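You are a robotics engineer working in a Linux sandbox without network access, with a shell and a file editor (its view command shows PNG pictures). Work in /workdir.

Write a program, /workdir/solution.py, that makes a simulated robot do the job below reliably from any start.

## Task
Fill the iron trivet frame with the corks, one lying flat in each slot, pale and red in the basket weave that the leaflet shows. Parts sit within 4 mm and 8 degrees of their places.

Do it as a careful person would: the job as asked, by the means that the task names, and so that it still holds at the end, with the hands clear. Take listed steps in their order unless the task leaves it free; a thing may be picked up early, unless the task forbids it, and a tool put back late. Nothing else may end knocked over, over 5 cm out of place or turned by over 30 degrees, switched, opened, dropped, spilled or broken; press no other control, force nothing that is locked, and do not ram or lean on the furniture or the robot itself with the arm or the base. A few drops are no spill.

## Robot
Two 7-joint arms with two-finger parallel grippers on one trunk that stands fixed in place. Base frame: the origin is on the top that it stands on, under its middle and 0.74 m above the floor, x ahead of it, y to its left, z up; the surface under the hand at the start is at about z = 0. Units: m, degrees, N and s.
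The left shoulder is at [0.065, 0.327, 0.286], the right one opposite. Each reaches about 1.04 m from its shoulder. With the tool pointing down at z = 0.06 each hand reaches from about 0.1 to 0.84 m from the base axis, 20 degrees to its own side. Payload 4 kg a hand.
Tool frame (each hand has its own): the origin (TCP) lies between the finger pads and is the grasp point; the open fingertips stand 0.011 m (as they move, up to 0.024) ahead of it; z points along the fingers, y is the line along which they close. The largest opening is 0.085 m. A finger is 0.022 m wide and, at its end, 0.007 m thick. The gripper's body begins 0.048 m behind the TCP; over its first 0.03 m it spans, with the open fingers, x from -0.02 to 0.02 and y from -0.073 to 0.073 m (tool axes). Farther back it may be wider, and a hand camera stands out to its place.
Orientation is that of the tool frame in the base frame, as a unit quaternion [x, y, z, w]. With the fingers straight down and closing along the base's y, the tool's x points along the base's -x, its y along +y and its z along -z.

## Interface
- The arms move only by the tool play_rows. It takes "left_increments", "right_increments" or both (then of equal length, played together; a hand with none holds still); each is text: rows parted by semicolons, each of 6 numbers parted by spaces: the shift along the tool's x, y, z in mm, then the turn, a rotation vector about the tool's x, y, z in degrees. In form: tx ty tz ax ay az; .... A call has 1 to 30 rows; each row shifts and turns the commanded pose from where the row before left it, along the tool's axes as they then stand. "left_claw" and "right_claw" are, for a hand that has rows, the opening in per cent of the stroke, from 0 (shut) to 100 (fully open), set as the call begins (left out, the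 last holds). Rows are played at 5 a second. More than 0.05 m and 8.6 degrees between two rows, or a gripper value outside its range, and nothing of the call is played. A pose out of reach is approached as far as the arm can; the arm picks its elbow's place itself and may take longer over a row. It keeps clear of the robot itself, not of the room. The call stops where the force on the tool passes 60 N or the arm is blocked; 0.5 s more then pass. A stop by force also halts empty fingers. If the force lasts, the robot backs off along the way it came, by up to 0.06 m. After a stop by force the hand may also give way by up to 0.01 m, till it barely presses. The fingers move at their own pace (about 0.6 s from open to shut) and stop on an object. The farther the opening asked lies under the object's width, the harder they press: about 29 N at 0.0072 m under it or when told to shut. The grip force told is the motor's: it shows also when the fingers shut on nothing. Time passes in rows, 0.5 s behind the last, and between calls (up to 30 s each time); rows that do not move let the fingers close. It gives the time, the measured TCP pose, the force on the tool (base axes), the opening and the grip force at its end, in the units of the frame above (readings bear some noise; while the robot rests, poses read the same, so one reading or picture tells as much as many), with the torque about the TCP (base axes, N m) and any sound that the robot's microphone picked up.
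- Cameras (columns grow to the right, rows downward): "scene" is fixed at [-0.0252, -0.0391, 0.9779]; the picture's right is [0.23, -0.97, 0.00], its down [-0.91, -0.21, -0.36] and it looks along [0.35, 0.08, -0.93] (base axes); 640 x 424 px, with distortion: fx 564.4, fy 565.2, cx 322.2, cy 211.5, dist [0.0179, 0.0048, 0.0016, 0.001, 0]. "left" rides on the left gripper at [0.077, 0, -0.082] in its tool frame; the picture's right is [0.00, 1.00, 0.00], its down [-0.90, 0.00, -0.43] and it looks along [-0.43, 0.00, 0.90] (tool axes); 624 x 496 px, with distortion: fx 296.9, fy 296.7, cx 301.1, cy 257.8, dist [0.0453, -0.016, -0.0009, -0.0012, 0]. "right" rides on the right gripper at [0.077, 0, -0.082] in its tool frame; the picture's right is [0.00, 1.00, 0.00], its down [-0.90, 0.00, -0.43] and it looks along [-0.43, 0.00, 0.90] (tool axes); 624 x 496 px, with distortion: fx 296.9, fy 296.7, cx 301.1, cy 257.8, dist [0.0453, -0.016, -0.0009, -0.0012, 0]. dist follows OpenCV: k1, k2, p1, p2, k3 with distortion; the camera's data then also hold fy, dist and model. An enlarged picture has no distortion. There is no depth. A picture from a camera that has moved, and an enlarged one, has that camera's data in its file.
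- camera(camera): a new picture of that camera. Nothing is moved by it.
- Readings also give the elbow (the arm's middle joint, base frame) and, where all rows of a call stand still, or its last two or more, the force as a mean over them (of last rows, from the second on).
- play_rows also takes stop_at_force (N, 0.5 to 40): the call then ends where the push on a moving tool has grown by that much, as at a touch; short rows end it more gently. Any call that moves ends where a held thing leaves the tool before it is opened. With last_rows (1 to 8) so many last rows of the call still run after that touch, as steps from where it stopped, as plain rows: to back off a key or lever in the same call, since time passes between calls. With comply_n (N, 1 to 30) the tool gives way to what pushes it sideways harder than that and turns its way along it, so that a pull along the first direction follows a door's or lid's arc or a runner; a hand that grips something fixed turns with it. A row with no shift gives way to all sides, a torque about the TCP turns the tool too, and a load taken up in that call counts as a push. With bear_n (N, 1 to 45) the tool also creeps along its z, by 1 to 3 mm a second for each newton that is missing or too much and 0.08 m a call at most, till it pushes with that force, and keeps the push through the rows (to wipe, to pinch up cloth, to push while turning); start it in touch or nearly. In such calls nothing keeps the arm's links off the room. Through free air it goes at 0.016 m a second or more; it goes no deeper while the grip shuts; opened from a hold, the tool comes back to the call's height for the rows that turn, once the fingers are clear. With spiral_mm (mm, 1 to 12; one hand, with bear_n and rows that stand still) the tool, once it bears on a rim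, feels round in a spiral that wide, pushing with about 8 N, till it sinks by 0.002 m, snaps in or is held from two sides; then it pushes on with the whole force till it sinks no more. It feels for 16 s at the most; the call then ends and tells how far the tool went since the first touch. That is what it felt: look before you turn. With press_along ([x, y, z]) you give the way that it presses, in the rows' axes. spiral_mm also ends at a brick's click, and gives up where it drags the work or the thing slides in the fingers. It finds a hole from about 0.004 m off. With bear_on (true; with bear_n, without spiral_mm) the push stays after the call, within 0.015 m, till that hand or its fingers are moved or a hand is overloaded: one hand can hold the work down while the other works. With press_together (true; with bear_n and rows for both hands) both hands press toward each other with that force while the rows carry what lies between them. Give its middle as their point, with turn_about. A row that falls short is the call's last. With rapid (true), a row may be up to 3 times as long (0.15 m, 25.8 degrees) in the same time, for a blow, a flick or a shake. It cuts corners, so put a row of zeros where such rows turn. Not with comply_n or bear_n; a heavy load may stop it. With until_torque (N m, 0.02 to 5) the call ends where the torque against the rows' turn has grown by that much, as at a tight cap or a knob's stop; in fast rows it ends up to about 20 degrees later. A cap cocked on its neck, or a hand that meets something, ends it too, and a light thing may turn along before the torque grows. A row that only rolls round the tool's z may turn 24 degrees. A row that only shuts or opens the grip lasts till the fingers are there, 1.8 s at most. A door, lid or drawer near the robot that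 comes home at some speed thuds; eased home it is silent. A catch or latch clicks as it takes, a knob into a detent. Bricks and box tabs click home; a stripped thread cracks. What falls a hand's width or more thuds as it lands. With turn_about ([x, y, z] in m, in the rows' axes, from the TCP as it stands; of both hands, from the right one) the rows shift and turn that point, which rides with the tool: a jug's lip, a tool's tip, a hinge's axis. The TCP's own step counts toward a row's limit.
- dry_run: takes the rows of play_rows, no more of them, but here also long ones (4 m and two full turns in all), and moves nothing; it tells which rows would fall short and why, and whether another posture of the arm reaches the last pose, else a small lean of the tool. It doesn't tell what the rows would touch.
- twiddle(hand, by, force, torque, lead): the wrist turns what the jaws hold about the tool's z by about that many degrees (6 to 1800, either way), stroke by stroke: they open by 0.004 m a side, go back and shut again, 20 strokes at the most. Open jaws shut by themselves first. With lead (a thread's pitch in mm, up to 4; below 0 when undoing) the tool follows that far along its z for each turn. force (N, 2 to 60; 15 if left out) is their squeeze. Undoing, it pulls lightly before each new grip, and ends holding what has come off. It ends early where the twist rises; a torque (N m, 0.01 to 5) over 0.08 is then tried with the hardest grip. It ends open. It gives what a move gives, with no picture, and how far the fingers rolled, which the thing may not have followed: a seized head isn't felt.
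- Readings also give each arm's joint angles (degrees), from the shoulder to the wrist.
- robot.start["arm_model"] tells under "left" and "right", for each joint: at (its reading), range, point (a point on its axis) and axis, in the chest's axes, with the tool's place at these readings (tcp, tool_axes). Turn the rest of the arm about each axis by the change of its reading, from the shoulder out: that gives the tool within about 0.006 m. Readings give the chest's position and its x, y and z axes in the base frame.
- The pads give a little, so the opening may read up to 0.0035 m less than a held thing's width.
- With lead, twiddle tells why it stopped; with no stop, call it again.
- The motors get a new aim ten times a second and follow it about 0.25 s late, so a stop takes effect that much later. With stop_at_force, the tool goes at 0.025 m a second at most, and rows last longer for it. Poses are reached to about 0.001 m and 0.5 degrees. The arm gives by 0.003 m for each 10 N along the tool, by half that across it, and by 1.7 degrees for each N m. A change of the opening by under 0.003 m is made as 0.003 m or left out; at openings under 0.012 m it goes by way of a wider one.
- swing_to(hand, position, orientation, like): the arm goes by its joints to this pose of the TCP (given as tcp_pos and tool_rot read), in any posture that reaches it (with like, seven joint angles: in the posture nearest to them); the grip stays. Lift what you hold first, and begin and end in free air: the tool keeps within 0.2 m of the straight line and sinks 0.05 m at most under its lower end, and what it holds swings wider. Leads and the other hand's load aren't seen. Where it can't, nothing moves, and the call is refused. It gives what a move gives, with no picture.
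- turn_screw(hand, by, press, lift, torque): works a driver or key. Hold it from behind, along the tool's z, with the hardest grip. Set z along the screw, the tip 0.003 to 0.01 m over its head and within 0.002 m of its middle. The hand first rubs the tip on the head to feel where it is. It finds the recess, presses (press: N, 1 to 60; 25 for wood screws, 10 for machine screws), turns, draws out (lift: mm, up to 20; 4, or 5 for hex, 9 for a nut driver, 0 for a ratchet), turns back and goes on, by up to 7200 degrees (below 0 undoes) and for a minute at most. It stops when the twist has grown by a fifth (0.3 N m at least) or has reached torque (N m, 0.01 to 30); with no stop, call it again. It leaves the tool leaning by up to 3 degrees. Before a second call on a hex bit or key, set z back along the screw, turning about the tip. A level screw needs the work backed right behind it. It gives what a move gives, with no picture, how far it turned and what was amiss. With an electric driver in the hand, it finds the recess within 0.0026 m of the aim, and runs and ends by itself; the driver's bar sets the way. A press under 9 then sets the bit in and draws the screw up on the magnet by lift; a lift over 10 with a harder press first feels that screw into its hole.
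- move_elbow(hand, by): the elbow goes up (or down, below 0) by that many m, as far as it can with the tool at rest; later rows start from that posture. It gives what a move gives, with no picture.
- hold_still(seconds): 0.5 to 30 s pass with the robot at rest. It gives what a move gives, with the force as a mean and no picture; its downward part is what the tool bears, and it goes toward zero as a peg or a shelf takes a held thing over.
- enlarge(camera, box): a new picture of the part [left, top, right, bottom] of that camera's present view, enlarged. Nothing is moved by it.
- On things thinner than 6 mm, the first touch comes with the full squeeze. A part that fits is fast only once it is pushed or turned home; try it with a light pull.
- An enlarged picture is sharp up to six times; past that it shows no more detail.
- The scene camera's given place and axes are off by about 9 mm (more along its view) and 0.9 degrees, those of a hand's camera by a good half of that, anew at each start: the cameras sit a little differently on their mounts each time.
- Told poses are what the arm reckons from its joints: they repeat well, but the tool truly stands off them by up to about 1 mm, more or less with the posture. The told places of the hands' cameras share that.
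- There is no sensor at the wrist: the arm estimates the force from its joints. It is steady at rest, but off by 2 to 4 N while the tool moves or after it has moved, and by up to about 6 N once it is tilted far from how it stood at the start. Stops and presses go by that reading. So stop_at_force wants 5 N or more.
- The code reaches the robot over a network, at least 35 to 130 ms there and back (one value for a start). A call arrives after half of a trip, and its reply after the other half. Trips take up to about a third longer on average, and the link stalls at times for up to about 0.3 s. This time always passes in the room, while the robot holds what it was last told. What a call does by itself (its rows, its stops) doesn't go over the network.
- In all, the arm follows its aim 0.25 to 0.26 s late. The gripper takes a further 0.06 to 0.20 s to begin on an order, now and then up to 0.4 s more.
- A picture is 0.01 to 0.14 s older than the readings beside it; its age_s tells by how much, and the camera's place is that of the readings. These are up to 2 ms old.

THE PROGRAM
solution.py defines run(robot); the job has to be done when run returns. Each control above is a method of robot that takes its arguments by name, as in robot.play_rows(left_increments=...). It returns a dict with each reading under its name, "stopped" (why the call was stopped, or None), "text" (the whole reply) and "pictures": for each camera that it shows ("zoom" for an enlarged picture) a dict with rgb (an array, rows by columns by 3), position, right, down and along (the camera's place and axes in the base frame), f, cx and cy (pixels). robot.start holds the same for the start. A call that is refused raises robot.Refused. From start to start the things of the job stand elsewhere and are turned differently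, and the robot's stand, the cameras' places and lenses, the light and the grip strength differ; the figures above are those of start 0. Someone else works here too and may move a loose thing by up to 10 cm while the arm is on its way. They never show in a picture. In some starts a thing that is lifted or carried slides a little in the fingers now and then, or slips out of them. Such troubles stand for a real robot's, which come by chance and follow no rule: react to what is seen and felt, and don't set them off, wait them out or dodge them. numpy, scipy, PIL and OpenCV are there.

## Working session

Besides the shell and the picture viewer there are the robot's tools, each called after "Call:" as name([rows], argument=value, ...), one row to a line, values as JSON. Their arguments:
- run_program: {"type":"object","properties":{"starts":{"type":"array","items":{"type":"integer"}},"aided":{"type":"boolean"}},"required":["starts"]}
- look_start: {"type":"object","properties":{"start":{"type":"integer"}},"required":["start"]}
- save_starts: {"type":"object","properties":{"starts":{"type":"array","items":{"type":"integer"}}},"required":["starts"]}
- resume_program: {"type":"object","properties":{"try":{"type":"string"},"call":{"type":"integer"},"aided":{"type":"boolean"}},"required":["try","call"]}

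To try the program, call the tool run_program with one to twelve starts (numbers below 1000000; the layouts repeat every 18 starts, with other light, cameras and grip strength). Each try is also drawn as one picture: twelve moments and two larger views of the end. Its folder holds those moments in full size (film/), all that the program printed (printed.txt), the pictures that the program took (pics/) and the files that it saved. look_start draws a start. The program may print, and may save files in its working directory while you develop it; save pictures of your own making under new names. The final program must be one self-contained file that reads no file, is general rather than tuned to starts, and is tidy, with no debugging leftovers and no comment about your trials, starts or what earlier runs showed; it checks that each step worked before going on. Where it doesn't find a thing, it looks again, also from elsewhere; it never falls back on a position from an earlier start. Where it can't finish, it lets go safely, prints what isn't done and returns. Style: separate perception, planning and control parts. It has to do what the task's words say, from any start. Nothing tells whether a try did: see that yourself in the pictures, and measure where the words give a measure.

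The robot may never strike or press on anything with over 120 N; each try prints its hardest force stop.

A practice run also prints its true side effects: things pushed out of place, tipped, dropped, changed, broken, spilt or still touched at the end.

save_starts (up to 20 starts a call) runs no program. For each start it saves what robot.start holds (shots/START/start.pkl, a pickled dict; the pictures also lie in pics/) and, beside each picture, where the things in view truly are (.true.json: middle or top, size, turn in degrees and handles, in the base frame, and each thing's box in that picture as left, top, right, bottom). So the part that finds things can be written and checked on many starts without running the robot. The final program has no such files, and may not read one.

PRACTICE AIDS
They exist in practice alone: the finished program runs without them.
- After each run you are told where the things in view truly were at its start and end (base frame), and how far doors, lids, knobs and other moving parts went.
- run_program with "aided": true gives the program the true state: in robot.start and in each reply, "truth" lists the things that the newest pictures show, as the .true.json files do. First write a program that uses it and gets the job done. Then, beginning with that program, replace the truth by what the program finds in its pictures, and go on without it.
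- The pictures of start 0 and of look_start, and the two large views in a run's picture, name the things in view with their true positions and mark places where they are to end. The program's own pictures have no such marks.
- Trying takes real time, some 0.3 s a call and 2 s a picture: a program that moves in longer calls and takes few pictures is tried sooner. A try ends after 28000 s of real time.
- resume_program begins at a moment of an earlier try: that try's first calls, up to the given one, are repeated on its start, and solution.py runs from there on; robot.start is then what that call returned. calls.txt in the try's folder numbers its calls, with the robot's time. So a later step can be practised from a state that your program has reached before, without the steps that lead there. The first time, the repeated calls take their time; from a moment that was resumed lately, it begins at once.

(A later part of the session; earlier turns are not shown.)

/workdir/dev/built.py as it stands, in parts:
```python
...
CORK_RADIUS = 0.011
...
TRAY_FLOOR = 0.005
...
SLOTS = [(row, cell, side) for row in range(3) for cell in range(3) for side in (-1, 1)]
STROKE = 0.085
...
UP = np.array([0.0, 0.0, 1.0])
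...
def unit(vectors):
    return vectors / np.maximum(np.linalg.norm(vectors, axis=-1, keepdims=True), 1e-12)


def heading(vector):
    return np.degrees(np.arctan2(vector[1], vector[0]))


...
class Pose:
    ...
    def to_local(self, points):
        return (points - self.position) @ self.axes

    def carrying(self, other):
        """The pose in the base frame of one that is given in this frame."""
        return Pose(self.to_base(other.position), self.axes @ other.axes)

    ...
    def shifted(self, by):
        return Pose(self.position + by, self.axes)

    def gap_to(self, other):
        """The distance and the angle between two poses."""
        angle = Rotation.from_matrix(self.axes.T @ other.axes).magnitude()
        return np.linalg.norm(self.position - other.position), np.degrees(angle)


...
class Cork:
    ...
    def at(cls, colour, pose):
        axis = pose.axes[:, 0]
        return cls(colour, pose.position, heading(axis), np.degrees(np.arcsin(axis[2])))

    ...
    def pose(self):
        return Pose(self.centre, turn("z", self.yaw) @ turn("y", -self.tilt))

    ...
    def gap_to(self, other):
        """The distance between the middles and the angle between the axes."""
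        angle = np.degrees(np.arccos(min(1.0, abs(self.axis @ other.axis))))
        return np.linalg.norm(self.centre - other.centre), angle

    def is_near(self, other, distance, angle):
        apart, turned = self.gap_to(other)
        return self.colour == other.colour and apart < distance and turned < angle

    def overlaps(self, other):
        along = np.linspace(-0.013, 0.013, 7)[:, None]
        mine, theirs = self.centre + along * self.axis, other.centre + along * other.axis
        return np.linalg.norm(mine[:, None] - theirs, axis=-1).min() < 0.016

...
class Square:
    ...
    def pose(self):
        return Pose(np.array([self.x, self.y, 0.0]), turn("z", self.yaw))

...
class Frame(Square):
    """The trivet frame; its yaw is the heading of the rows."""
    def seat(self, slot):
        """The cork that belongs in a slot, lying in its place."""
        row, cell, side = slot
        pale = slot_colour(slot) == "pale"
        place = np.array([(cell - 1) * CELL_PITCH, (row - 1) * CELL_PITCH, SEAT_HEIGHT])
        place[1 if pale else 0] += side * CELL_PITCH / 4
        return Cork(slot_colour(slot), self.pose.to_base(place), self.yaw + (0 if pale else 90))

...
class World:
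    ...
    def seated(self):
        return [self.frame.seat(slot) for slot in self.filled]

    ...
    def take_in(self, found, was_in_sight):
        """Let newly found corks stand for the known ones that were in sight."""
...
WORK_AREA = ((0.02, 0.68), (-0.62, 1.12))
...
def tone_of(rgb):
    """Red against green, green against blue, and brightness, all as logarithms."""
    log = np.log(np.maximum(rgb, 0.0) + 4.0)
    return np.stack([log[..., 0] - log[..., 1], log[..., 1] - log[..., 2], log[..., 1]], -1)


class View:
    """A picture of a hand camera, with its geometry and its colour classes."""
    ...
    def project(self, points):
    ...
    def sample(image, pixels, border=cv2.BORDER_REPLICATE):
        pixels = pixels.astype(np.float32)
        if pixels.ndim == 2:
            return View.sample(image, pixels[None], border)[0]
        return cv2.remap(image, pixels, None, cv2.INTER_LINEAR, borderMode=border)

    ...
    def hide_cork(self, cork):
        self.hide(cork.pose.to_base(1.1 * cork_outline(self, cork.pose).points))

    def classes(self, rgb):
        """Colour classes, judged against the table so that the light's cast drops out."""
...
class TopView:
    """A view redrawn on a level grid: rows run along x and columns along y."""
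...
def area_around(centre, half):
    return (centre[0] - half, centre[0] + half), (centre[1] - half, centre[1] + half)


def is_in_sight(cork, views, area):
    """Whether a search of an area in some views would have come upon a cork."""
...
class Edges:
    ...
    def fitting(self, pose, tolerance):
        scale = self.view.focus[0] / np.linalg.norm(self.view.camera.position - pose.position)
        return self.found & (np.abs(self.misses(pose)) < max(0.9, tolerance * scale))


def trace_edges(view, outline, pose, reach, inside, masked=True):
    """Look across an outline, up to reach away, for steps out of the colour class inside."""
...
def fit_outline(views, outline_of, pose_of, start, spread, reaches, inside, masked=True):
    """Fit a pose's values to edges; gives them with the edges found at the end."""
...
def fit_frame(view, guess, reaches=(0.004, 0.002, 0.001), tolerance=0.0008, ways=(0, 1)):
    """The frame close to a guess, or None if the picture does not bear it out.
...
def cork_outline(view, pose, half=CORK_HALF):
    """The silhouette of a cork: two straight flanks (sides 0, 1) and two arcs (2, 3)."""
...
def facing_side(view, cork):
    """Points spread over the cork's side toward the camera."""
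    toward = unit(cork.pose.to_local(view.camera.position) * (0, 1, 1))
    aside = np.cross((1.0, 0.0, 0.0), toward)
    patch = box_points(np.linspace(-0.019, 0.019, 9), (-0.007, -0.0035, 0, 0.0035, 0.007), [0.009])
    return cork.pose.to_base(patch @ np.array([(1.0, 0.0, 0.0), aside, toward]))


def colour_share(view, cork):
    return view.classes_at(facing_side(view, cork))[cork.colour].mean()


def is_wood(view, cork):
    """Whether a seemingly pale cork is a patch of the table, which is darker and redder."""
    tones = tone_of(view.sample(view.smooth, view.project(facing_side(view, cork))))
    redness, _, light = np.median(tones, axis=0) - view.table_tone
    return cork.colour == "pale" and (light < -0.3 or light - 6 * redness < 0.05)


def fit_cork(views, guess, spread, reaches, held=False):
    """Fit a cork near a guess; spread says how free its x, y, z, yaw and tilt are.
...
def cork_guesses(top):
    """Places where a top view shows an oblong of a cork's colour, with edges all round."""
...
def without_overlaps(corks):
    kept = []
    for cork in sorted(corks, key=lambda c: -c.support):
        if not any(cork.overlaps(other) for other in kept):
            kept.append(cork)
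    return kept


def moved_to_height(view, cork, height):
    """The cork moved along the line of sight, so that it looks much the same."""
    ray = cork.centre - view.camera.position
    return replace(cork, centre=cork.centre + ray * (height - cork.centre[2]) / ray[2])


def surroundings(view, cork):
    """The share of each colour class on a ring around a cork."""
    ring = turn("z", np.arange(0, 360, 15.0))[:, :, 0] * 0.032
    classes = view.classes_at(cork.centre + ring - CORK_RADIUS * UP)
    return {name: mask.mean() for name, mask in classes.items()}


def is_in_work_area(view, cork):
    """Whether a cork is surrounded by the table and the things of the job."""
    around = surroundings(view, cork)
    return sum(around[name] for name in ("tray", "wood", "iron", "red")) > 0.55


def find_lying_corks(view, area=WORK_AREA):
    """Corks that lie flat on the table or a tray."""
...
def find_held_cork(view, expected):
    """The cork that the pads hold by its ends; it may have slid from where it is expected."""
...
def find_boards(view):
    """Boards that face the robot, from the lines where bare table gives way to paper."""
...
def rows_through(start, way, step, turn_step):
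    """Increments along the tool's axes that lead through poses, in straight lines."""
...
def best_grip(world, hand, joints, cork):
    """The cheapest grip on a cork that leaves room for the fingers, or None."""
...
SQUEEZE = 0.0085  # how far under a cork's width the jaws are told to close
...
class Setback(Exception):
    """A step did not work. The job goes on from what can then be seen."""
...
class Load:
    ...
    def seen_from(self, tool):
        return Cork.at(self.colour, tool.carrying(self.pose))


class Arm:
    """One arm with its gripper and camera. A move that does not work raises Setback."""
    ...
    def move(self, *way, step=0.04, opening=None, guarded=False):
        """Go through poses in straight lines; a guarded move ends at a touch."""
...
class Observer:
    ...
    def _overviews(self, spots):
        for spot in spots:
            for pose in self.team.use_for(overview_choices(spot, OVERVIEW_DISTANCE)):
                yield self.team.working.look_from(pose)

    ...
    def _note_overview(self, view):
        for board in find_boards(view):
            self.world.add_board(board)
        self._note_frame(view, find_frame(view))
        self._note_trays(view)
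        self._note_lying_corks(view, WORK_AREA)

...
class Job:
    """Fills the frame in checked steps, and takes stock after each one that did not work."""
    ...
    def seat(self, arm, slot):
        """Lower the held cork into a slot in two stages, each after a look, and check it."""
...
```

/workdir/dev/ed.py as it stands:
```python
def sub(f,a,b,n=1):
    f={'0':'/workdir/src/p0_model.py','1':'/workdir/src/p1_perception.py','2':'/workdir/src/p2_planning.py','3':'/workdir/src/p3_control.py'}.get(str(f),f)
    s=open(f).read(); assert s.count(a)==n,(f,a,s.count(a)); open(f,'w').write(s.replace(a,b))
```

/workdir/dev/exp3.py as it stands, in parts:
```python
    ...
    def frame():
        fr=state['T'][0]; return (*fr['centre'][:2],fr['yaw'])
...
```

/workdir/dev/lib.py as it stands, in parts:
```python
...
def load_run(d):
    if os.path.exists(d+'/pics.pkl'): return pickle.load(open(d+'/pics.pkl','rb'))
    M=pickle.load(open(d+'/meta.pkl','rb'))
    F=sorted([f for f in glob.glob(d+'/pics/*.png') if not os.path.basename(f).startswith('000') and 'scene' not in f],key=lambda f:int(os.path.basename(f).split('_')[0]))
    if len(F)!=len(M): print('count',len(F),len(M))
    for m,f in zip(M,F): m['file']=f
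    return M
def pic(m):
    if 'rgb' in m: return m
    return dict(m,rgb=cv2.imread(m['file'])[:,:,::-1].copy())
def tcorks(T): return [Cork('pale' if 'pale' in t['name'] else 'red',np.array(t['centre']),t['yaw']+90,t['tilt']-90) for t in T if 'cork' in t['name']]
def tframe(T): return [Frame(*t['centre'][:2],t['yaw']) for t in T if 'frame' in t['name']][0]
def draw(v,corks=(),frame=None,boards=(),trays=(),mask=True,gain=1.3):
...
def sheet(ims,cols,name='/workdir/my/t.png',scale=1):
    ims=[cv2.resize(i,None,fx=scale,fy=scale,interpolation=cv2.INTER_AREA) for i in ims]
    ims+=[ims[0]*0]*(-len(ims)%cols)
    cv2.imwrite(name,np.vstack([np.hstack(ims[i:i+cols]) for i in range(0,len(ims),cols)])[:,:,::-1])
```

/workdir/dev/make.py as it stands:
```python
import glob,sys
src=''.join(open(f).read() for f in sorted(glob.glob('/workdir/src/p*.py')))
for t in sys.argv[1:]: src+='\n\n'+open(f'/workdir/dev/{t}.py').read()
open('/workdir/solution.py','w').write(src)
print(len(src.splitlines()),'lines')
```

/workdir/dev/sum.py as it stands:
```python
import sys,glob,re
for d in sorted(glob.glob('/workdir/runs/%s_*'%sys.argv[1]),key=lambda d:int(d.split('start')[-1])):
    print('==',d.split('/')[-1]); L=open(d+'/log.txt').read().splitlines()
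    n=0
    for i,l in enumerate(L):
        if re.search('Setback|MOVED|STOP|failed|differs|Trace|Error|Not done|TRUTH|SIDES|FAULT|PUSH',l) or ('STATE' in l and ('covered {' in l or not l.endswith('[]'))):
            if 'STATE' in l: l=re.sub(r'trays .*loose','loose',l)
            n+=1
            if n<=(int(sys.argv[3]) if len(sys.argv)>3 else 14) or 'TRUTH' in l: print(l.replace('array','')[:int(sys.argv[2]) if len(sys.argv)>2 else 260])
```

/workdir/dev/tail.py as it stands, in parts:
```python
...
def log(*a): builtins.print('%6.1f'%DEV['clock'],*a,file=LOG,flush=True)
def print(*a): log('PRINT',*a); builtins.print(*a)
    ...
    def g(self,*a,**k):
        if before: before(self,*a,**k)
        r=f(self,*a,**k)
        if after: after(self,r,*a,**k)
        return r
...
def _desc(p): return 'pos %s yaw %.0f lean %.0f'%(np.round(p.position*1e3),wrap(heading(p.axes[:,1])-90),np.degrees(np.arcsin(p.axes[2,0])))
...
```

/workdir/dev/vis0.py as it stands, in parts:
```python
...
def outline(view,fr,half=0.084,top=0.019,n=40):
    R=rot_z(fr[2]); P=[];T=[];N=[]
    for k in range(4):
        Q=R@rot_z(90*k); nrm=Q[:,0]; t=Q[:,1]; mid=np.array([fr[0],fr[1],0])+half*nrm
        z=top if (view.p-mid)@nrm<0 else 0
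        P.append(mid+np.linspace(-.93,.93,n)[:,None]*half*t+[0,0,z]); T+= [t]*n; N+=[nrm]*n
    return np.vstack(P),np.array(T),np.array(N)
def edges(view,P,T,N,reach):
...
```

```bash
cd /workdir; python3 dev/sum.py 010 230 12; for s in 7 9 11 13; do echo "-- $s"; grep -B3 Setback runs/010_start$s/log.txt | cut -c1-160; done
```

```text
== 010_start7
 135.1 PRINT Setback: the frame is not where it was.
 230.3 PRINT Setback: the frame is not where it was.
 249.3 MOVED pale cork [0.341, 0.312, 0.016] -3.0 90
 565.0 PRINT Setback: the cork is not where it was seen.
 826.9 PRINT TRUTH worst mm/deg [1.4 1. ] n 15 clock 826.9
== 010_start9
 261.0 PRINT Setback: the frame is not where it was.
 282.0 MOVED wine-dyed cork [0.303, -0.147, 0.016] 174.0 90
 566.7 PRINT TRUTH worst mm/deg [1.4 1. ] n 15 clock 566.7
== 010_start10
 486.4 PRINT TRUTH worst mm/deg [1.8 1. ] n 15 clock 486.4
== 010_start11
 409.2 PRINT Setback: the cork is not where it was seen.
 671.0 PRINT TRUTH worst mm/deg [1.6 1. ] n 15 clock 671.0
== 010_start12
 509.0 PRINT TRUTH worst mm/deg [2.1 1. ] n 15 clock 509.0
== 010_start13
 310.3 PRINT Setback: the cork is not seen lying flat in its slot.
 533.2 PRINT TRUTH worst mm/deg [1.5 1. ] n 15 clock 533.2
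== 010_start14
 542.7 PRINT TRUTH worst mm/deg [1.4 1. ] n 15 clock 542.7
== 010_start15
 504.7 PRINT TRUTH worst mm/deg [1.5 2. ] n 15 clock 504.7
-- 7
 122.4 PICK right pale [177. -87.  16.] ends pos [178. -83.  36.] yaw -102 lean -10 off [ 0.  0. 20.] cost 0.7 sup 1.00 err False
 133.1    pic 23 measure_load<seat
 135.1    pic 24 measure_load<seat
 135.1 PRINT Setback: the frame is not where it was.
--
 217.8 PICK right pale [ 317. -171.   16.] ends pos [ 317. -171.   36.] yaw 175 lean -0 off [ 0. -0. 20.] cost 0.6 sup 1.00 err [-0.2  0.2  0.1]
 228.4    pic 39 measure_load<seat
 230.3    pic 40 measure_load<seat
 230.3 PRINT Setback: the frame is not where it was.
--
 559.9 SEATED (2, 1, -1) None
 559.9  target left red [219. 464.  16.] 166 0 sup 0.98 cost 1.5
 565.0    pic 95 look_again<pick
 565.0 PRINT Setback: the cork is not where it was seen.
-- 9
 248.1 PICK right red [ 225. -214.   16.] ends pos [ 232. -216.   35.] yaw 161 lean -20 off [-0.  0. 20.] cost 1.3 sup 0.98 err [-0.8 -0.8  0.2]
 259.1    pic 47 measure_load<seat
 261.0    pic 48 measure_load<seat
 261.0 PRINT Setback: the frame is not where it was.
-- 11
 399.1 CAL (array([ 2.6, -0.6, -0.5]), [-0.16, 0.57, 0.44], array([355.7,  40. ,  94.3]))
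 399.1  target left red [230. 425.  16.] 159 0 sup 0.71 cost 4.8
 409.2    pic 72 look_again<pick
 409.2 PRINT Setback: the cork is not where it was seen.
-- 13
 306.1    pic 52 measure_load<seat
 307.7   letgo pos [443.  73.  53.] yaw -101 lean -0 inhand [ 0.6  0.2 21.9] z 30.3 w 0.046 F [-0.2, 2.4, 1.8]
 310.3    pic 53 seat<g
 310.3 PRINT Setback: the cork is not seen lying flat in its slot.
```

```bash
cd /workdir/dev; cat > t28.py <<'E'
from lib import *
ims=[]
for d,k in (('7',24),('7',40),('9',48),('13',53),('7',95),('11',72)):
    m=load_run('/workdir/runs/010_start'+d)[k]; v=View(pic(m),m['width'],m['mount'],m['tone']); f=Frame(*m['frame']); C=[]
    if m['load']:
        ld=Cork.at(m['load'][0],v.tool.carrying(Pose(m['load'][1],m['load'][2]))); c=find_held_cork(v,ld) or ld; v.hide_cork(c); C=[c]
    im=draw(v,C,f)
    if 'look_again' in m['tag']:
        t=min(tcorks(m['truth']),key=lambda c:np.linalg.norm(c.centre-v.tool.position)); im=draw(v,[t])
        c=fit_cork([v],t,(0.006, 0.006, 0.0003, 10.0, 0.05),(0.003, 0.003, 0.0015)); e=trace_edges(v,cork_outline(v,c.pose),c.pose,0.0015,c.colour); ft=e.fitting(c.pose,0.0006)
        print(d,k,c.support,np.array([ft[e.outline.sides==s].mean() for s in range(4)]),colour_share(v,c),np.median(tone_of(v.sample(v.smooth,v.project(facing_side(v,c))))-v.table_tone,axis=0),surroundings(v,c),[(g.support,g.gap_to(t)) for g in cork_guesses(TopView(v,.016,.0015,area_around(t.centre,.14))) if g.gap_to(t)[0]<.03])
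    else:
        vals,(e,)=fit_outline([v],frame_outline,lambda x:Frame(*x).pose,np.array([f.x,f.y,f.yaw]),(0.003,0.003,1),(0.004,0.002,0.001),'iron'); ft=e.fitting(Frame(*vals).pose,0.0008)
        print(d,k,(vals-[f.x,f.y,f.yaw])*[1e3,1e3,1],np.bincount(e.outline.sides[ft],minlength=4),np.bincount(e.outline.sides[e.visible],minlength=4))
        for u in e.pixels[ft]: cv2.circle(im,tuple(u.round().astype(int)),2,(255,255,0),-1)
        if not m['load']:
            f=fit_frame(v,f,ways=()) or f; slot=min(set(SLOTS)-m['filled'],key=lambda s:np.linalg.norm((f.seat(s).centre-v.tool.position)[:2])); seat=f.seat(slot)
            for r in (0.0013,0.0025):
                c=fit_cork([v],seat,(0.002,0.002,0.0003,3,0.1),(r,0.0013,0.0008)); e=trace_edges(v,cork_outline(v,c.pose),c.pose,0.0008,c.colour); ft=e.fitting(c.pose,0.0006)
                print(slot,seat.pose.to_local(c.centre)*1e3,c.gap_to(seat)[1],c.support,np.array([ft[e.outline.sides==s].mean() for s in range(4)]),colour_share(v,c))
            im=draw(v,[c],f)
    ims.append(im)
sheet(ims,3)
E
python3 t28.py
```

```text
7 24 [-0.1  -0.19 -0.2 ] [34  1  0 28] [43  2 35 72]
7 40 [-0.61  0.28 -0.02] [32  0  3 46] [44 35 35 72]
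9 48 [-0.81  0.42 -0.47] [41 39  6  0] [72 39 42 39]
13 53 [ 0.38  2.14 -0.07] [72 39  0 34] [72 39 52 37]
(1, 2, 1) [-0.44 -0.04 -0.03] 0.6528363316757425 0.46153846153846156 [0.5  0.06 0.8  0.9 ] 1.0
(1, 2, 1) [-0.37  0.45 -0.01] 1.490143551365968 0.46153846153846156 [0.62 0.06 0.8  0.8 ] 1.0
7 95 0.9423076923076923 [0.94 1.   0.9  1.  ] 0.9555555555555556 [ 0.64 -0.49 -1.46] {'red': np.float64(0.08333333333333333), 'pale': np.float64(0.0), 'wood': np.float64(0.0), 'tray': np.float64(0.875), 'iron': np.float64(0.0), 'paper': np.float64(0.0)} [(np.float32(0.51024354), (np.float64(0.0028284271247460357), np.float64(4.000000000000042)))]
11 72 1.0 [1. 1. 1. 1.] 0.9333333333333333 [ 0.73 -0.46 -1.5 ] {'red': np.float64(0.08333333333333333), 'pale': np.float64(0.0), 'wood': np.float64(0.0), 'tray': np.float64(0.8333333333333334), 'iron': np.float64(0.08333333333333333), 'paper': np.float64(0.0)} [(np.float32(0.52008176), (np.float64(0.0014142135623732533), np.float64(29.00000000000001)))]
```

View /workdir/my/t.png

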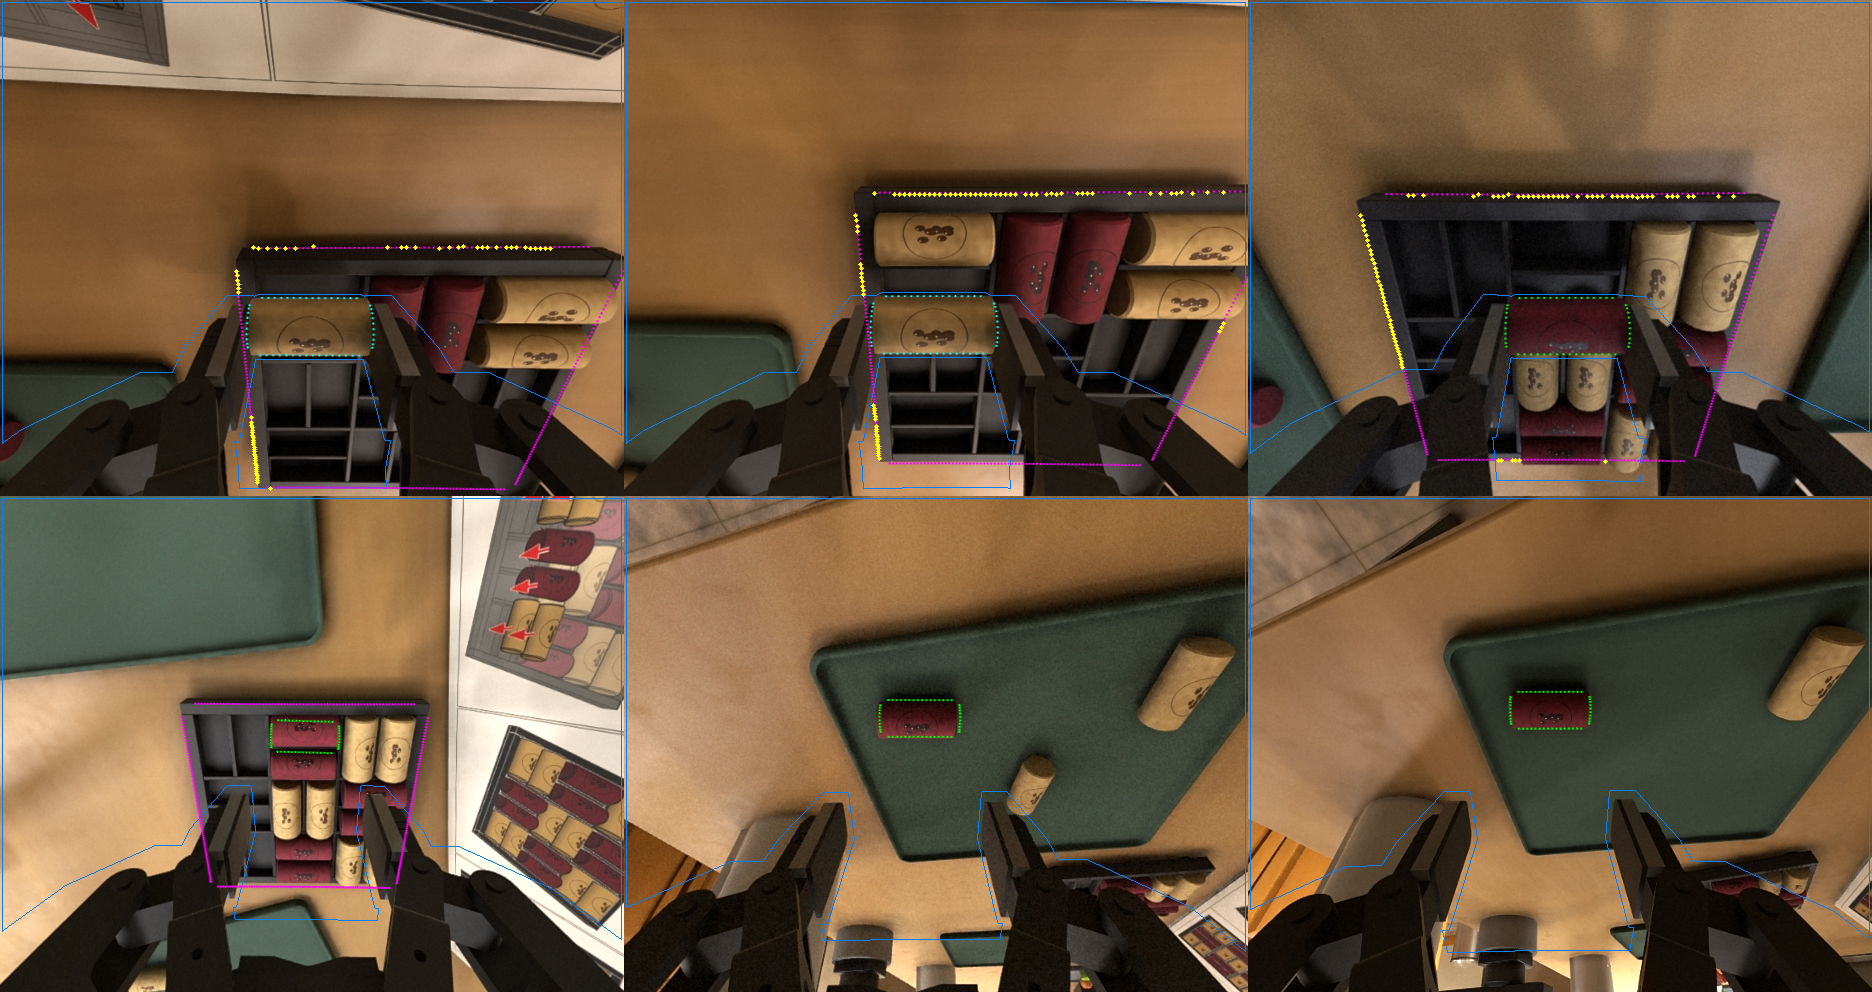

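```bash
cd /workdir/dev; grep -h STATE ../runs/010_start7/log.txt | head -1 | cut -c1-330;  grep -h STATE ../runs/010_start11/log.txt | head -1| cut -c1-330; cat > t29.py <<'E'
from lib import *
for d,k in (('7',95),('11',72)):
    m=load_run('/workdir/runs/010_start'+d)[k]; v=View(pic(m),m['width'],m['mount'],m['tone'])
    t=min(tcorks(m['truth']),key=lambda c:np.linalg.norm(c.centre-v.tool.position))
    print(v.camera.position,t.centre,t.yaw,[(c.colour,c.centre*1e3,c.yaw,c.support) for c in find_lying_corks(v,area_around(t.centre,.14))])
E
python3 t29.py; for d in ../runs/009_* ../runs/010_*; do grep -h STATE $d/log.txt | head -1 | sed 's/.*boards//; s/array//g' | cut -c1-200; done
```

```text
  10.0 STATE frame [384.6 126.1  87.5] filled 0 covered set() trays [array([289., 377.,  85.]), array([ 246., -165.,   87.])] boards [] loose Counter({'pale': 10, 'red': 7}) []
  10.4 STATE frame [358.9  33.2  94.1] filled 0 covered set() trays [array([ 291., -217.,    3.]), array([294., 326.,  78.])] boards [array([506., 116.,   2., 222.])] loose Counter({'pale': 8, 'red': 8}) []
[0.25 0.57 0.16] [0.22 0.46 0.02] 166.0 [('red', array([218.32, 462.43,  16.12]), np.float64(166.42039674206546), np.float64(0.9615384615384616))]
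[0.27 0.53 0.16] [0.23 0.42 0.02] 159.0 []
 [([496., 544.,  -4., 465.]), ([468., 102.,  -4., 221.])] loose Counter({'pale': 10, 'red': 8}) []
 [([516., 563.,   3., 498.]), ([549.,  -7.,   0., 329.])] loose Counter({'pale': 9, 'red': 8}) [('pale', ([228., 528.,  11.]), 0, 0, 0.71)]
 [([485., 875.,  -0., 241.]), ([552., -32.,  -4., 291.])] loose Counter({'pale': 8, 'red': 7}) []
 [([472., 169.,   6., 220.])] loose Counter({'pale': 10, 'red': 6}) []
 [([535.,  -8.,  -3., 310.])] loose Counter({'pale': 10, 'red': 8}) []
 [([526.,  -1.,  -4., 321.])] loose Counter({'pale': 8, 'red': 8}) []
 [([526., 598.,  -6., 290.]), ([ 553., -311.,    0.,  221.])] loose Counter({'pale': 10, 'red': 8}) []
 [([506., 116.,   2., 222.])] loose Counter({'pale': 8, 'red': 8}) []
 [([527., 148.,  -2., 346.])] loose Counter({'pale': 10, 'red': 8}) []
 [([548., -41.,  -1., 277.])] loose Counter({'pale': 10, 'red': 7}) []
 [([460., 495.,  -1., 413.]), ([454.,  50.,   0., 222.])] loose Counter({'pale': 9, 'red': 8}) []
 [([493., 182.,   2., 221.]), ([500., 980., -25., 349.])] loose Counter({'pale': 10, 'red': 8}) []
 [] loose Counter({'pale': 10, 'red': 7}) []
 [([469., 882.,  -0., 222.]), ([468., -59.,  -4., 271.])] loose Counter({'pale': 10, 'red': 7}) []
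```

```bash
cd /workdir/dev; cat > t30.py <<'E'
from lib import *
ims=[]
for d,ks in (('010_start7',(0,1,3)),('010_start13',(0,1,3)),('010_start15',(0,1,3))):
    M=load_run('/workdir/runs/'+d)
    for k in ks:
        m=M[k]; v=View(pic(m),m['width'],m['mount'],m['tone']); B=find_boards(v); print(d,k,m['tag'],[np.round([*b.foot.position[:2]*1e3,heading(b.foot.axes[:,0]),b.half_width*1e3]) for b in B])
        ims.append(draw(v,boards=B))
sheet(ims,3,scale=0.8)
E
python3 t30.py
```

```text
010_start7 0 look_from<survey []
010_start7 1 look_from<_overviews []
010_start7 3 look_from<calibrate [array([539.,  53.,  -6., 327.])]
010_start13 0 look_from<survey []
010_start13 1 look_from<_overviews [array([548., -41.,  -1., 277.])]
010_start13 3 look_from<calibrate [array([551.,  43.,  -0., 296.])]
010_start15 0 look_from<survey [array([477., 418.,   2., 340.]), array([500., 980., -25., 349.])]
010_start15 1 look_from<_overviews [array([493., 182.,   2., 221.])]
010_start15 3 look_from<calibrate []
```

View /workdir/my/t.png

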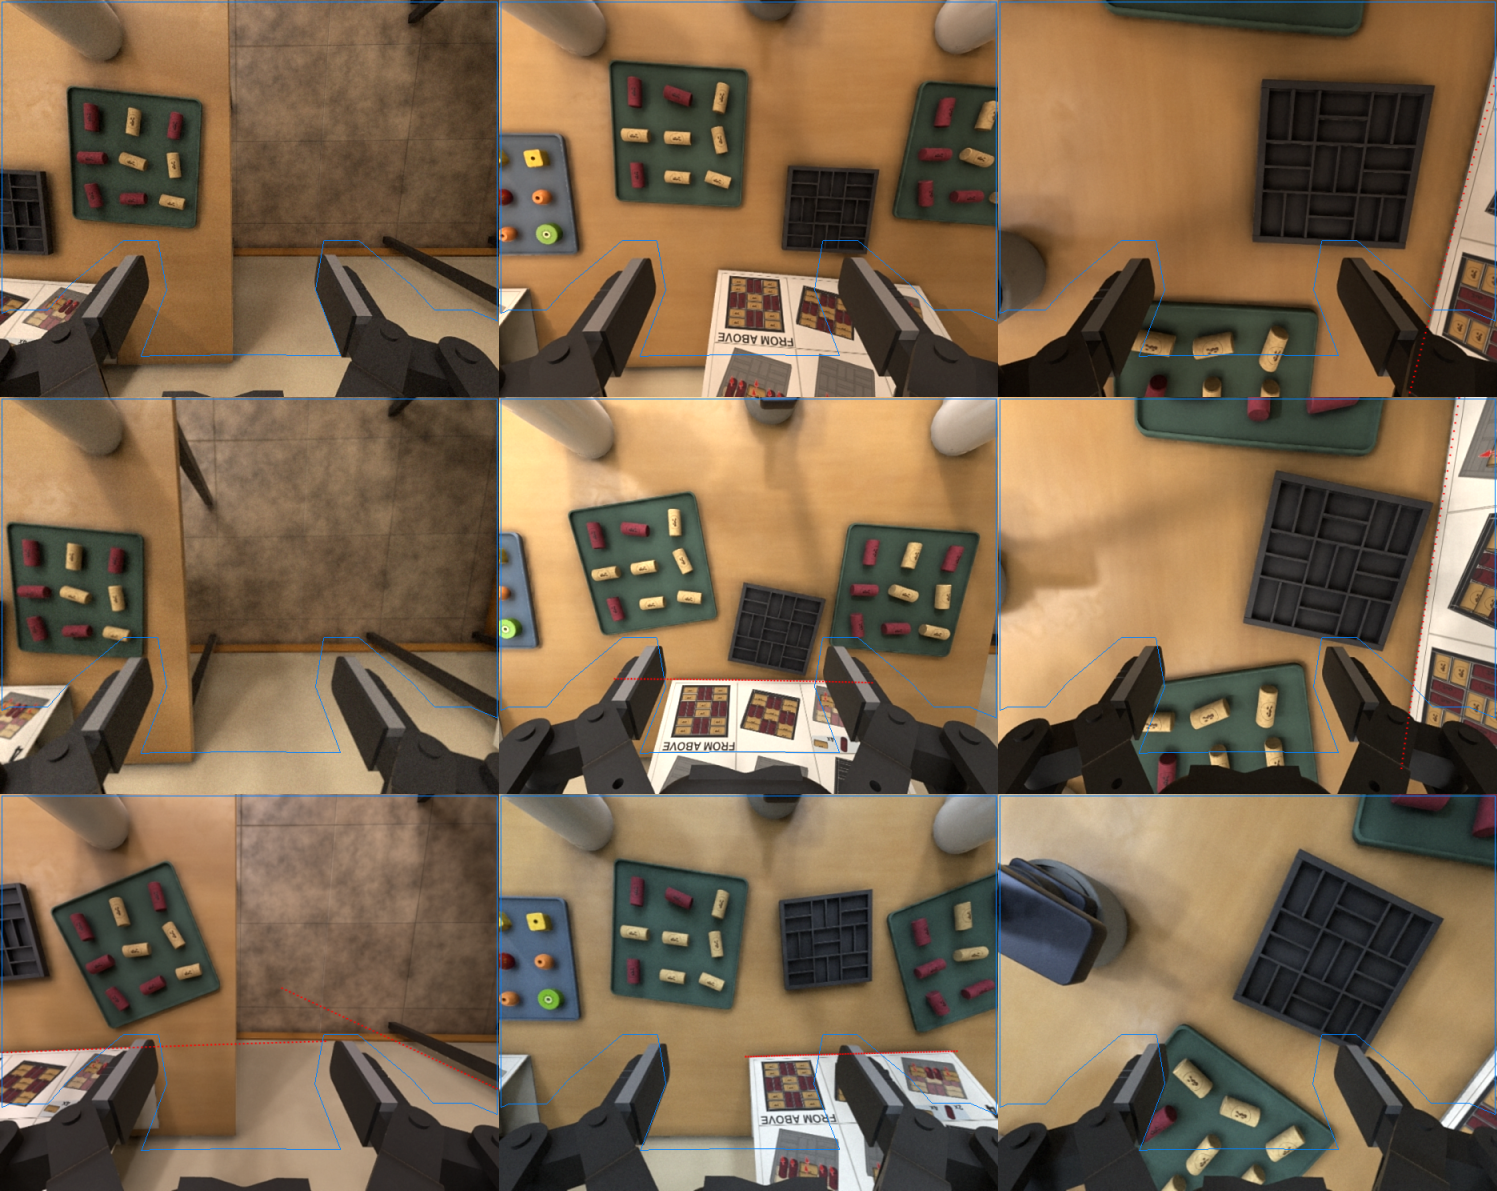

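```bash
cd /workdir/dev; python3 - <<'E'
from ed import sub
sub(1,'''    paper, wood = (top.classes[name].astype(np.float32) for name in ("paper", "pale"))
    behind = cv2.blur(paper, (5, 30), anchor=(2, 0)) > 0.3
    before = cv2.blur(wood, (1, 8), anchor=(0, 7)) > 0.4
''','''    paper, wood, iron, tray = (
        top.classes[name].astype(np.float32) for name in ("paper", "wood", "iron", "tray")
    )
    behind = cv2.blur(paper, (5, 30), anchor=(2, 0)) > 0.3
    before = cv2.blur(wood, (1, 8), anchor=(0, 7)) > 0.4
    before &= cv2.blur(wood + iron + tray, (9, 30), anchor=(4, 29)) > 0.7
''')
sub(1,'''def find_lying_corks(view, area=WORK_AREA):
    """Corks that lie flat on the table or a tray."""
    corks = []
    for guess in cork_guesses(TopView(view, TRAY_FLOOR + CORK_RADIUS, 0.0015, area)):
        if is_in_work_area(view, guess):
            on_tray = surroundings(view, guess)["tray"] > 0.42
            guess = moved_to_height(view, guess, CORK_RADIUS + on_tray * TRAY_FLOOR)
            spread = (0.006, 0.006, 0.0003, 10.0, 0.05)
            for reach in (0.006, 0.003):
                cork = fit_cork([view], guess, spread, (reach, 0.003, 0.0015))
                if cork.support > 0.65 and (on_tray or not is_wood(view, cork)):
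                    corks.append(cork)
    return without_overlaps(corks)
''','''def find_lying_corks(view, area, expected=()):
    """Corks that lie flat on the table or a tray, whether expected there or not."""
    corks = []
    for guess in [*expected, *cork_guesses(TopView(view, TRAY_FLOOR + CORK_RADIUS, 0.0015, area))]:
        if not is_in_work_area(view, guess):
            continue
        on_tray = surroundings(view, guess)["tray"] > 0.42
        guess = moved_to_height(view, guess, CORK_RADIUS + on_tray * TRAY_FLOOR)
        for turned, reach in ((0, 0.006), (0, 0.003), (20, 0.005), (-20, 0.005)):
            if any(cork.support > 0.9 and cork.overlaps(guess) for cork in corks):
                break
            start = replace(guess, yaw=guess.yaw + turned, tilt=0.0)
            cork = fit_cork([view], start, (0.006, 0.006, 0.0003, 10, 0.05), (reach, 0.003, 0.0015))
            if cork.support > 0.65 and (on_tray or not is_wood(view, cork)):
                corks.append(cork)
    return without_overlaps(corks)
''')
sub(1,"max(40, 0.45 * edges.visible.sum())","max(40, 0.33 * edges.visible.sum())")
sub(3,'''        found = [
            cork
            for cork in find_lying_corks(view, area)
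''','''        expected = [c for c in world.loose if c not in raised and is_in_sight(c, [view], area)]
        found = [
            cork
            for cork in find_lying_corks(view, area, expected)
''')
sub(3,'''        world.take_in(found, lambda c: c not in raised and is_in_sight(c, [view], area))
''','''        world.take_in(found, expected)
''')
sub(3,'''world.take_in([again] if again else [], lambda known: known is cork)''','''world.take_in([again] if again else [], [cork])''')
sub(3,'''        world.take_in(found, lambda cork: is_in_sight(cork, views, area))''','''        world.take_in(found, [cork for cork in world.loose if is_in_sight(cork, views, area)])''')
sub(0,'''    def take_in(self, found, was_in_sight):''','''    def take_in(self, found, in_sight):''')
sub(0,'''if not was_in_sight(c)]''','''if c not in in_sight]''')
sub(3,'''        view.hide_cork(arm.load.seen_from(view.tool))
''','''        for cork in [arm.load.seen_from(view.tool)] + self.world.seated():
            view.hide_cork(cork)
''')
sub(3,'''            if self.world.frame is not None and len(self.world.trays) >= 2:
                return
        if self.world.frame is None:
            raise Setback("the frame is not in sight")
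''','''            if self.world.frame is not None and len(self.world.trays) >= 2:
                break
        if self.world.frame is None:
            raise Setback("the frame is not in sight")
        for view in self._overviews([(0.42, self.world.frame.y + by) for by in (0.25, 0, -0.3)]):
            self._note_overview(view)
''')
sub(1,'''    steep = all(unit(view.camera.position - cork.centre)[2] > 0.7 for view in views)
''','''    steep = all(unit(view.camera.position - cork.centre)[2] > 0.68 for view in views)
''')
E
cat > t31.py <<'E'
from lib import *
for d in sorted(glob.glob('/workdir/runs/009_*')+glob.glob('/workdir/runs/010_*')):
    M=load_run(d); out=[]
    for m in M[:2]:
        v=View(pic(m),m['width'],m['mount'],m['tone']); B=find_boards(v); t=time.time(); C=find_lying_corks(v,WORK_AREA); T=tcorks(m['truth']); f=tframe(m['truth'])
        miss=[np.round(t.centre[:2]*1e3) for t in T if is_in_sight(t,[v],WORK_AREA) and not any(c.is_near(t,0.02,15) for c in C)]
        ph=[(c.colour,np.round(c.centre[:2]*1e3),round(float(c.support),2)) for c in C if surroundings(v,c)['tray']<0.42 and not any(c.is_near(t,0.03,25) for t in T)]
        out+=[[np.round([*b.foot.position[:2]*1e3,heading(b.foot.axes[:,0]),b.half_width*1e3]) for b in B],len(C),miss,ph,'%.1fs'%(time.time()-t)]
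    print(d[-7:],str(out).replace('array',''))
E
python3 t31.py
```

```text
_start0 [[([474., 185.,  -6., 343.])], 9, [], [], '1.2s', [([468., 102.,  -4., 221.])], 18, [], [], '1.6s']
_start1 [[], 9, [], [], '1.4s', [([549.,  -8.,  -2., 330.])], 16, [([265., 357.])], [], '1.6s']
_start2 [[], 9, [], [], '0.8s', [([552., -32.,  -4., 291.])], 17, [], [], '1.1s']
_start4 [[([469., 197.,   6., 326.])], 9, [], [], '0.9s', [([472., 169.,   6., 220.])], 17, [], [], '1.1s']
_start5 [[], 8, [([270., 175.])], [], '0.9s', [([535.,  -8.,  -3., 310.])], 18, [], [], '1.5s']
_start6 [[], 10, [], [('pale', ([486., 484.]), 0.73)], '0.9s', [([526.,  -2.,  -6., 322.])], 16, [([249., 325.]), ([252., 249.])], [], '1.6s']
start10 [[([526., 598.,  -6., 290.])], 18, [], [], '1.3s', [([ 553., -311.,    0.,  221.])], 9, [], [], '1.0s']
start11 [[([506., 167.,   1., 352.])], 9, [], [], '1.7s', [([506., 116.,   2., 222.])], 16, [], [], '1.2s']
start12 [[], 8, [([338., 282.])], [], '1.8s', [([522., -40.,  -2., 280.])], 18, [], [], '1.3s']
start13 [[], 9, [([419., 182.])], [('pale', ([503., 478.]), 0.75)], '2.0s', [([548., -42.,  -1., 278.])], 17, [([289., 346.])], [], '1.5s']
start14 [[([454., 175.,  -2., 355.])], 9, [], [], '0.8s', [([454.,  50.,   0., 222.])], 17, [([193., 236.])], [], '1.5s']
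start15 [[([485., 181.,   1., 347.])], 9, [], [], '1.0s', [([493., 182.,   2., 220.])], 15, [], [], '1.0s']
_start7 [[], 9, [], [], '2.3s', [], 14, [([278., 305.])], [], '1.2s']
_start9 [[], 9, [], [], '0.9s', [([468., -59.,  -4., 271.])], 17, [([249., 316.])], [], '1.4s']
```

```bash
cd /workdir/dev; cat > fault.py <<'E'
import random
FK={'now':None,'n':0}
KINDS=globals().get('KINDS') or ['slip_lift','slip_way','slip_way','slip_way','slip_over','along','across','frame','cork']
_tr0=Job.transfer_cork
def _tr(self):
    if 'rng' not in FK: FK['rng']=random.Random(int(self.team.working.robot.start['pictures']['scene']['rgb'].sum())+globals().get('SEED',0))
    r=FK['rng']; FK['now']=r.choice(KINDS) if r.random()<0.35 and FK['n']<7 else None
    return _tr0(self)
Job.transfer_cork=_tr
def _fire(*a): log('FAULT',FK['now'],*a); FK['now']=None; FK['n']+=1
def _drop(arm,way):
    w=arm.load.hold.width; rows=rows_through(arm.aim,way,0.03,8.0)[:4]+['0 0 0 0 0 0']; h=arm.hand
    arm.robot.play_rows(**{h+'_increments':';'.join(rows),h+'_claw':100*(w+0.012)/STROKE})
    arm.reply=arm.robot.play_rows(**{h+'_increments':'0 0 0 0 0 0;0 0 0 0 0 0',h+'_claw':100*(w-SQUEEZE)/STROKE}); arm.aim=arm.pose
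    raise Setback('injected slip')
_mv0=Arm.move
def _mv(self,*way,**k):
    f=FK['now']
    if self.load and f and len(way)==8:
        if f=='slip_lift': _fire(self.aim.position*1e3); _drop(self,[self.aim])
        if f=='slip_way':
            n=FK['rng'].randint(1,7); _mv0(self,*way[:n],**k); _fire(self.aim.position*1e3); _drop(self,way[n:n+2])
        if f=='slip_over': _mv0(self,*way,**k); _fire(self.aim.position*1e3); _drop(self,[self.aim.shifted(np.array([FK['rng'].uniform(-.02,.02),FK['rng'].uniform(-.02,.02),0]))])
    return _mv0(self,*way,**k)
Arm.move=_mv
_lg0=Arm.let_go
def _lg(self):
    f=FK['now']; r=FK['rng']
    if f in ('along','across'):
        d=r.choice((-1,1))*(r.uniform(.003,.008) if f=='along' else r.uniform(.006,.013)); _fire(d)
        self.move(self.aim.shifted(0.008*UP)); self.move(self.aim.shifted(d*self.aim.axes[:,1 if f=='along' else 0]))
    _lg0(self)
Arm.let_go=_lg
_seat0=Job.seat
def _seat(self,arm,slot):
    if FK['now']=='frame':
        r=FK['rng']; f=self.world.frame; a=r.uniform(0,6.28); d=r.uniform(0.005,0.1); g=Frame(f.x-abs(d*np.cos(a)),f.y+d*np.sin(a),f.yaw+r.uniform(-20,20)); _fire(np.array([g.x-f.x,g.y-f.y])*1e3,g.yaw-f.yaw); self.world.frame=g
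    _seat0(self,arm,slot)
Job.seat=_seat
_pick0=Job.pick
def _pick(self,arm,grip):
    if FK['now']=='cork':
        r=FK['rng']; a=r.uniform(0,6.28); d=r.uniform(0.01,0.1); c=grip.cork; old=c.centre,c.yaw; c.centre=c.centre+np.array([np.cos(a),np.sin(a),0])*d; c.yaw+=r.uniform(-30,30)
        g=best_grip(self.world,arm.hand,arm.joints,c)
        if g: grip=g; _fire(d)
        else: c.centre,c.yaw=old
    _pick0(self,arm,grip)
Job.pick=_pick
_pp0=push_poses
def push_poses(w,h,c,s):
    r=_pp0(w,h,c,s); log('PUSH',s,c.centre*1e3,round(c.tilt),r and [_desc(p) for p in r]); return r
E
python3 make.py tail fault
```

```text
1979 lines
```

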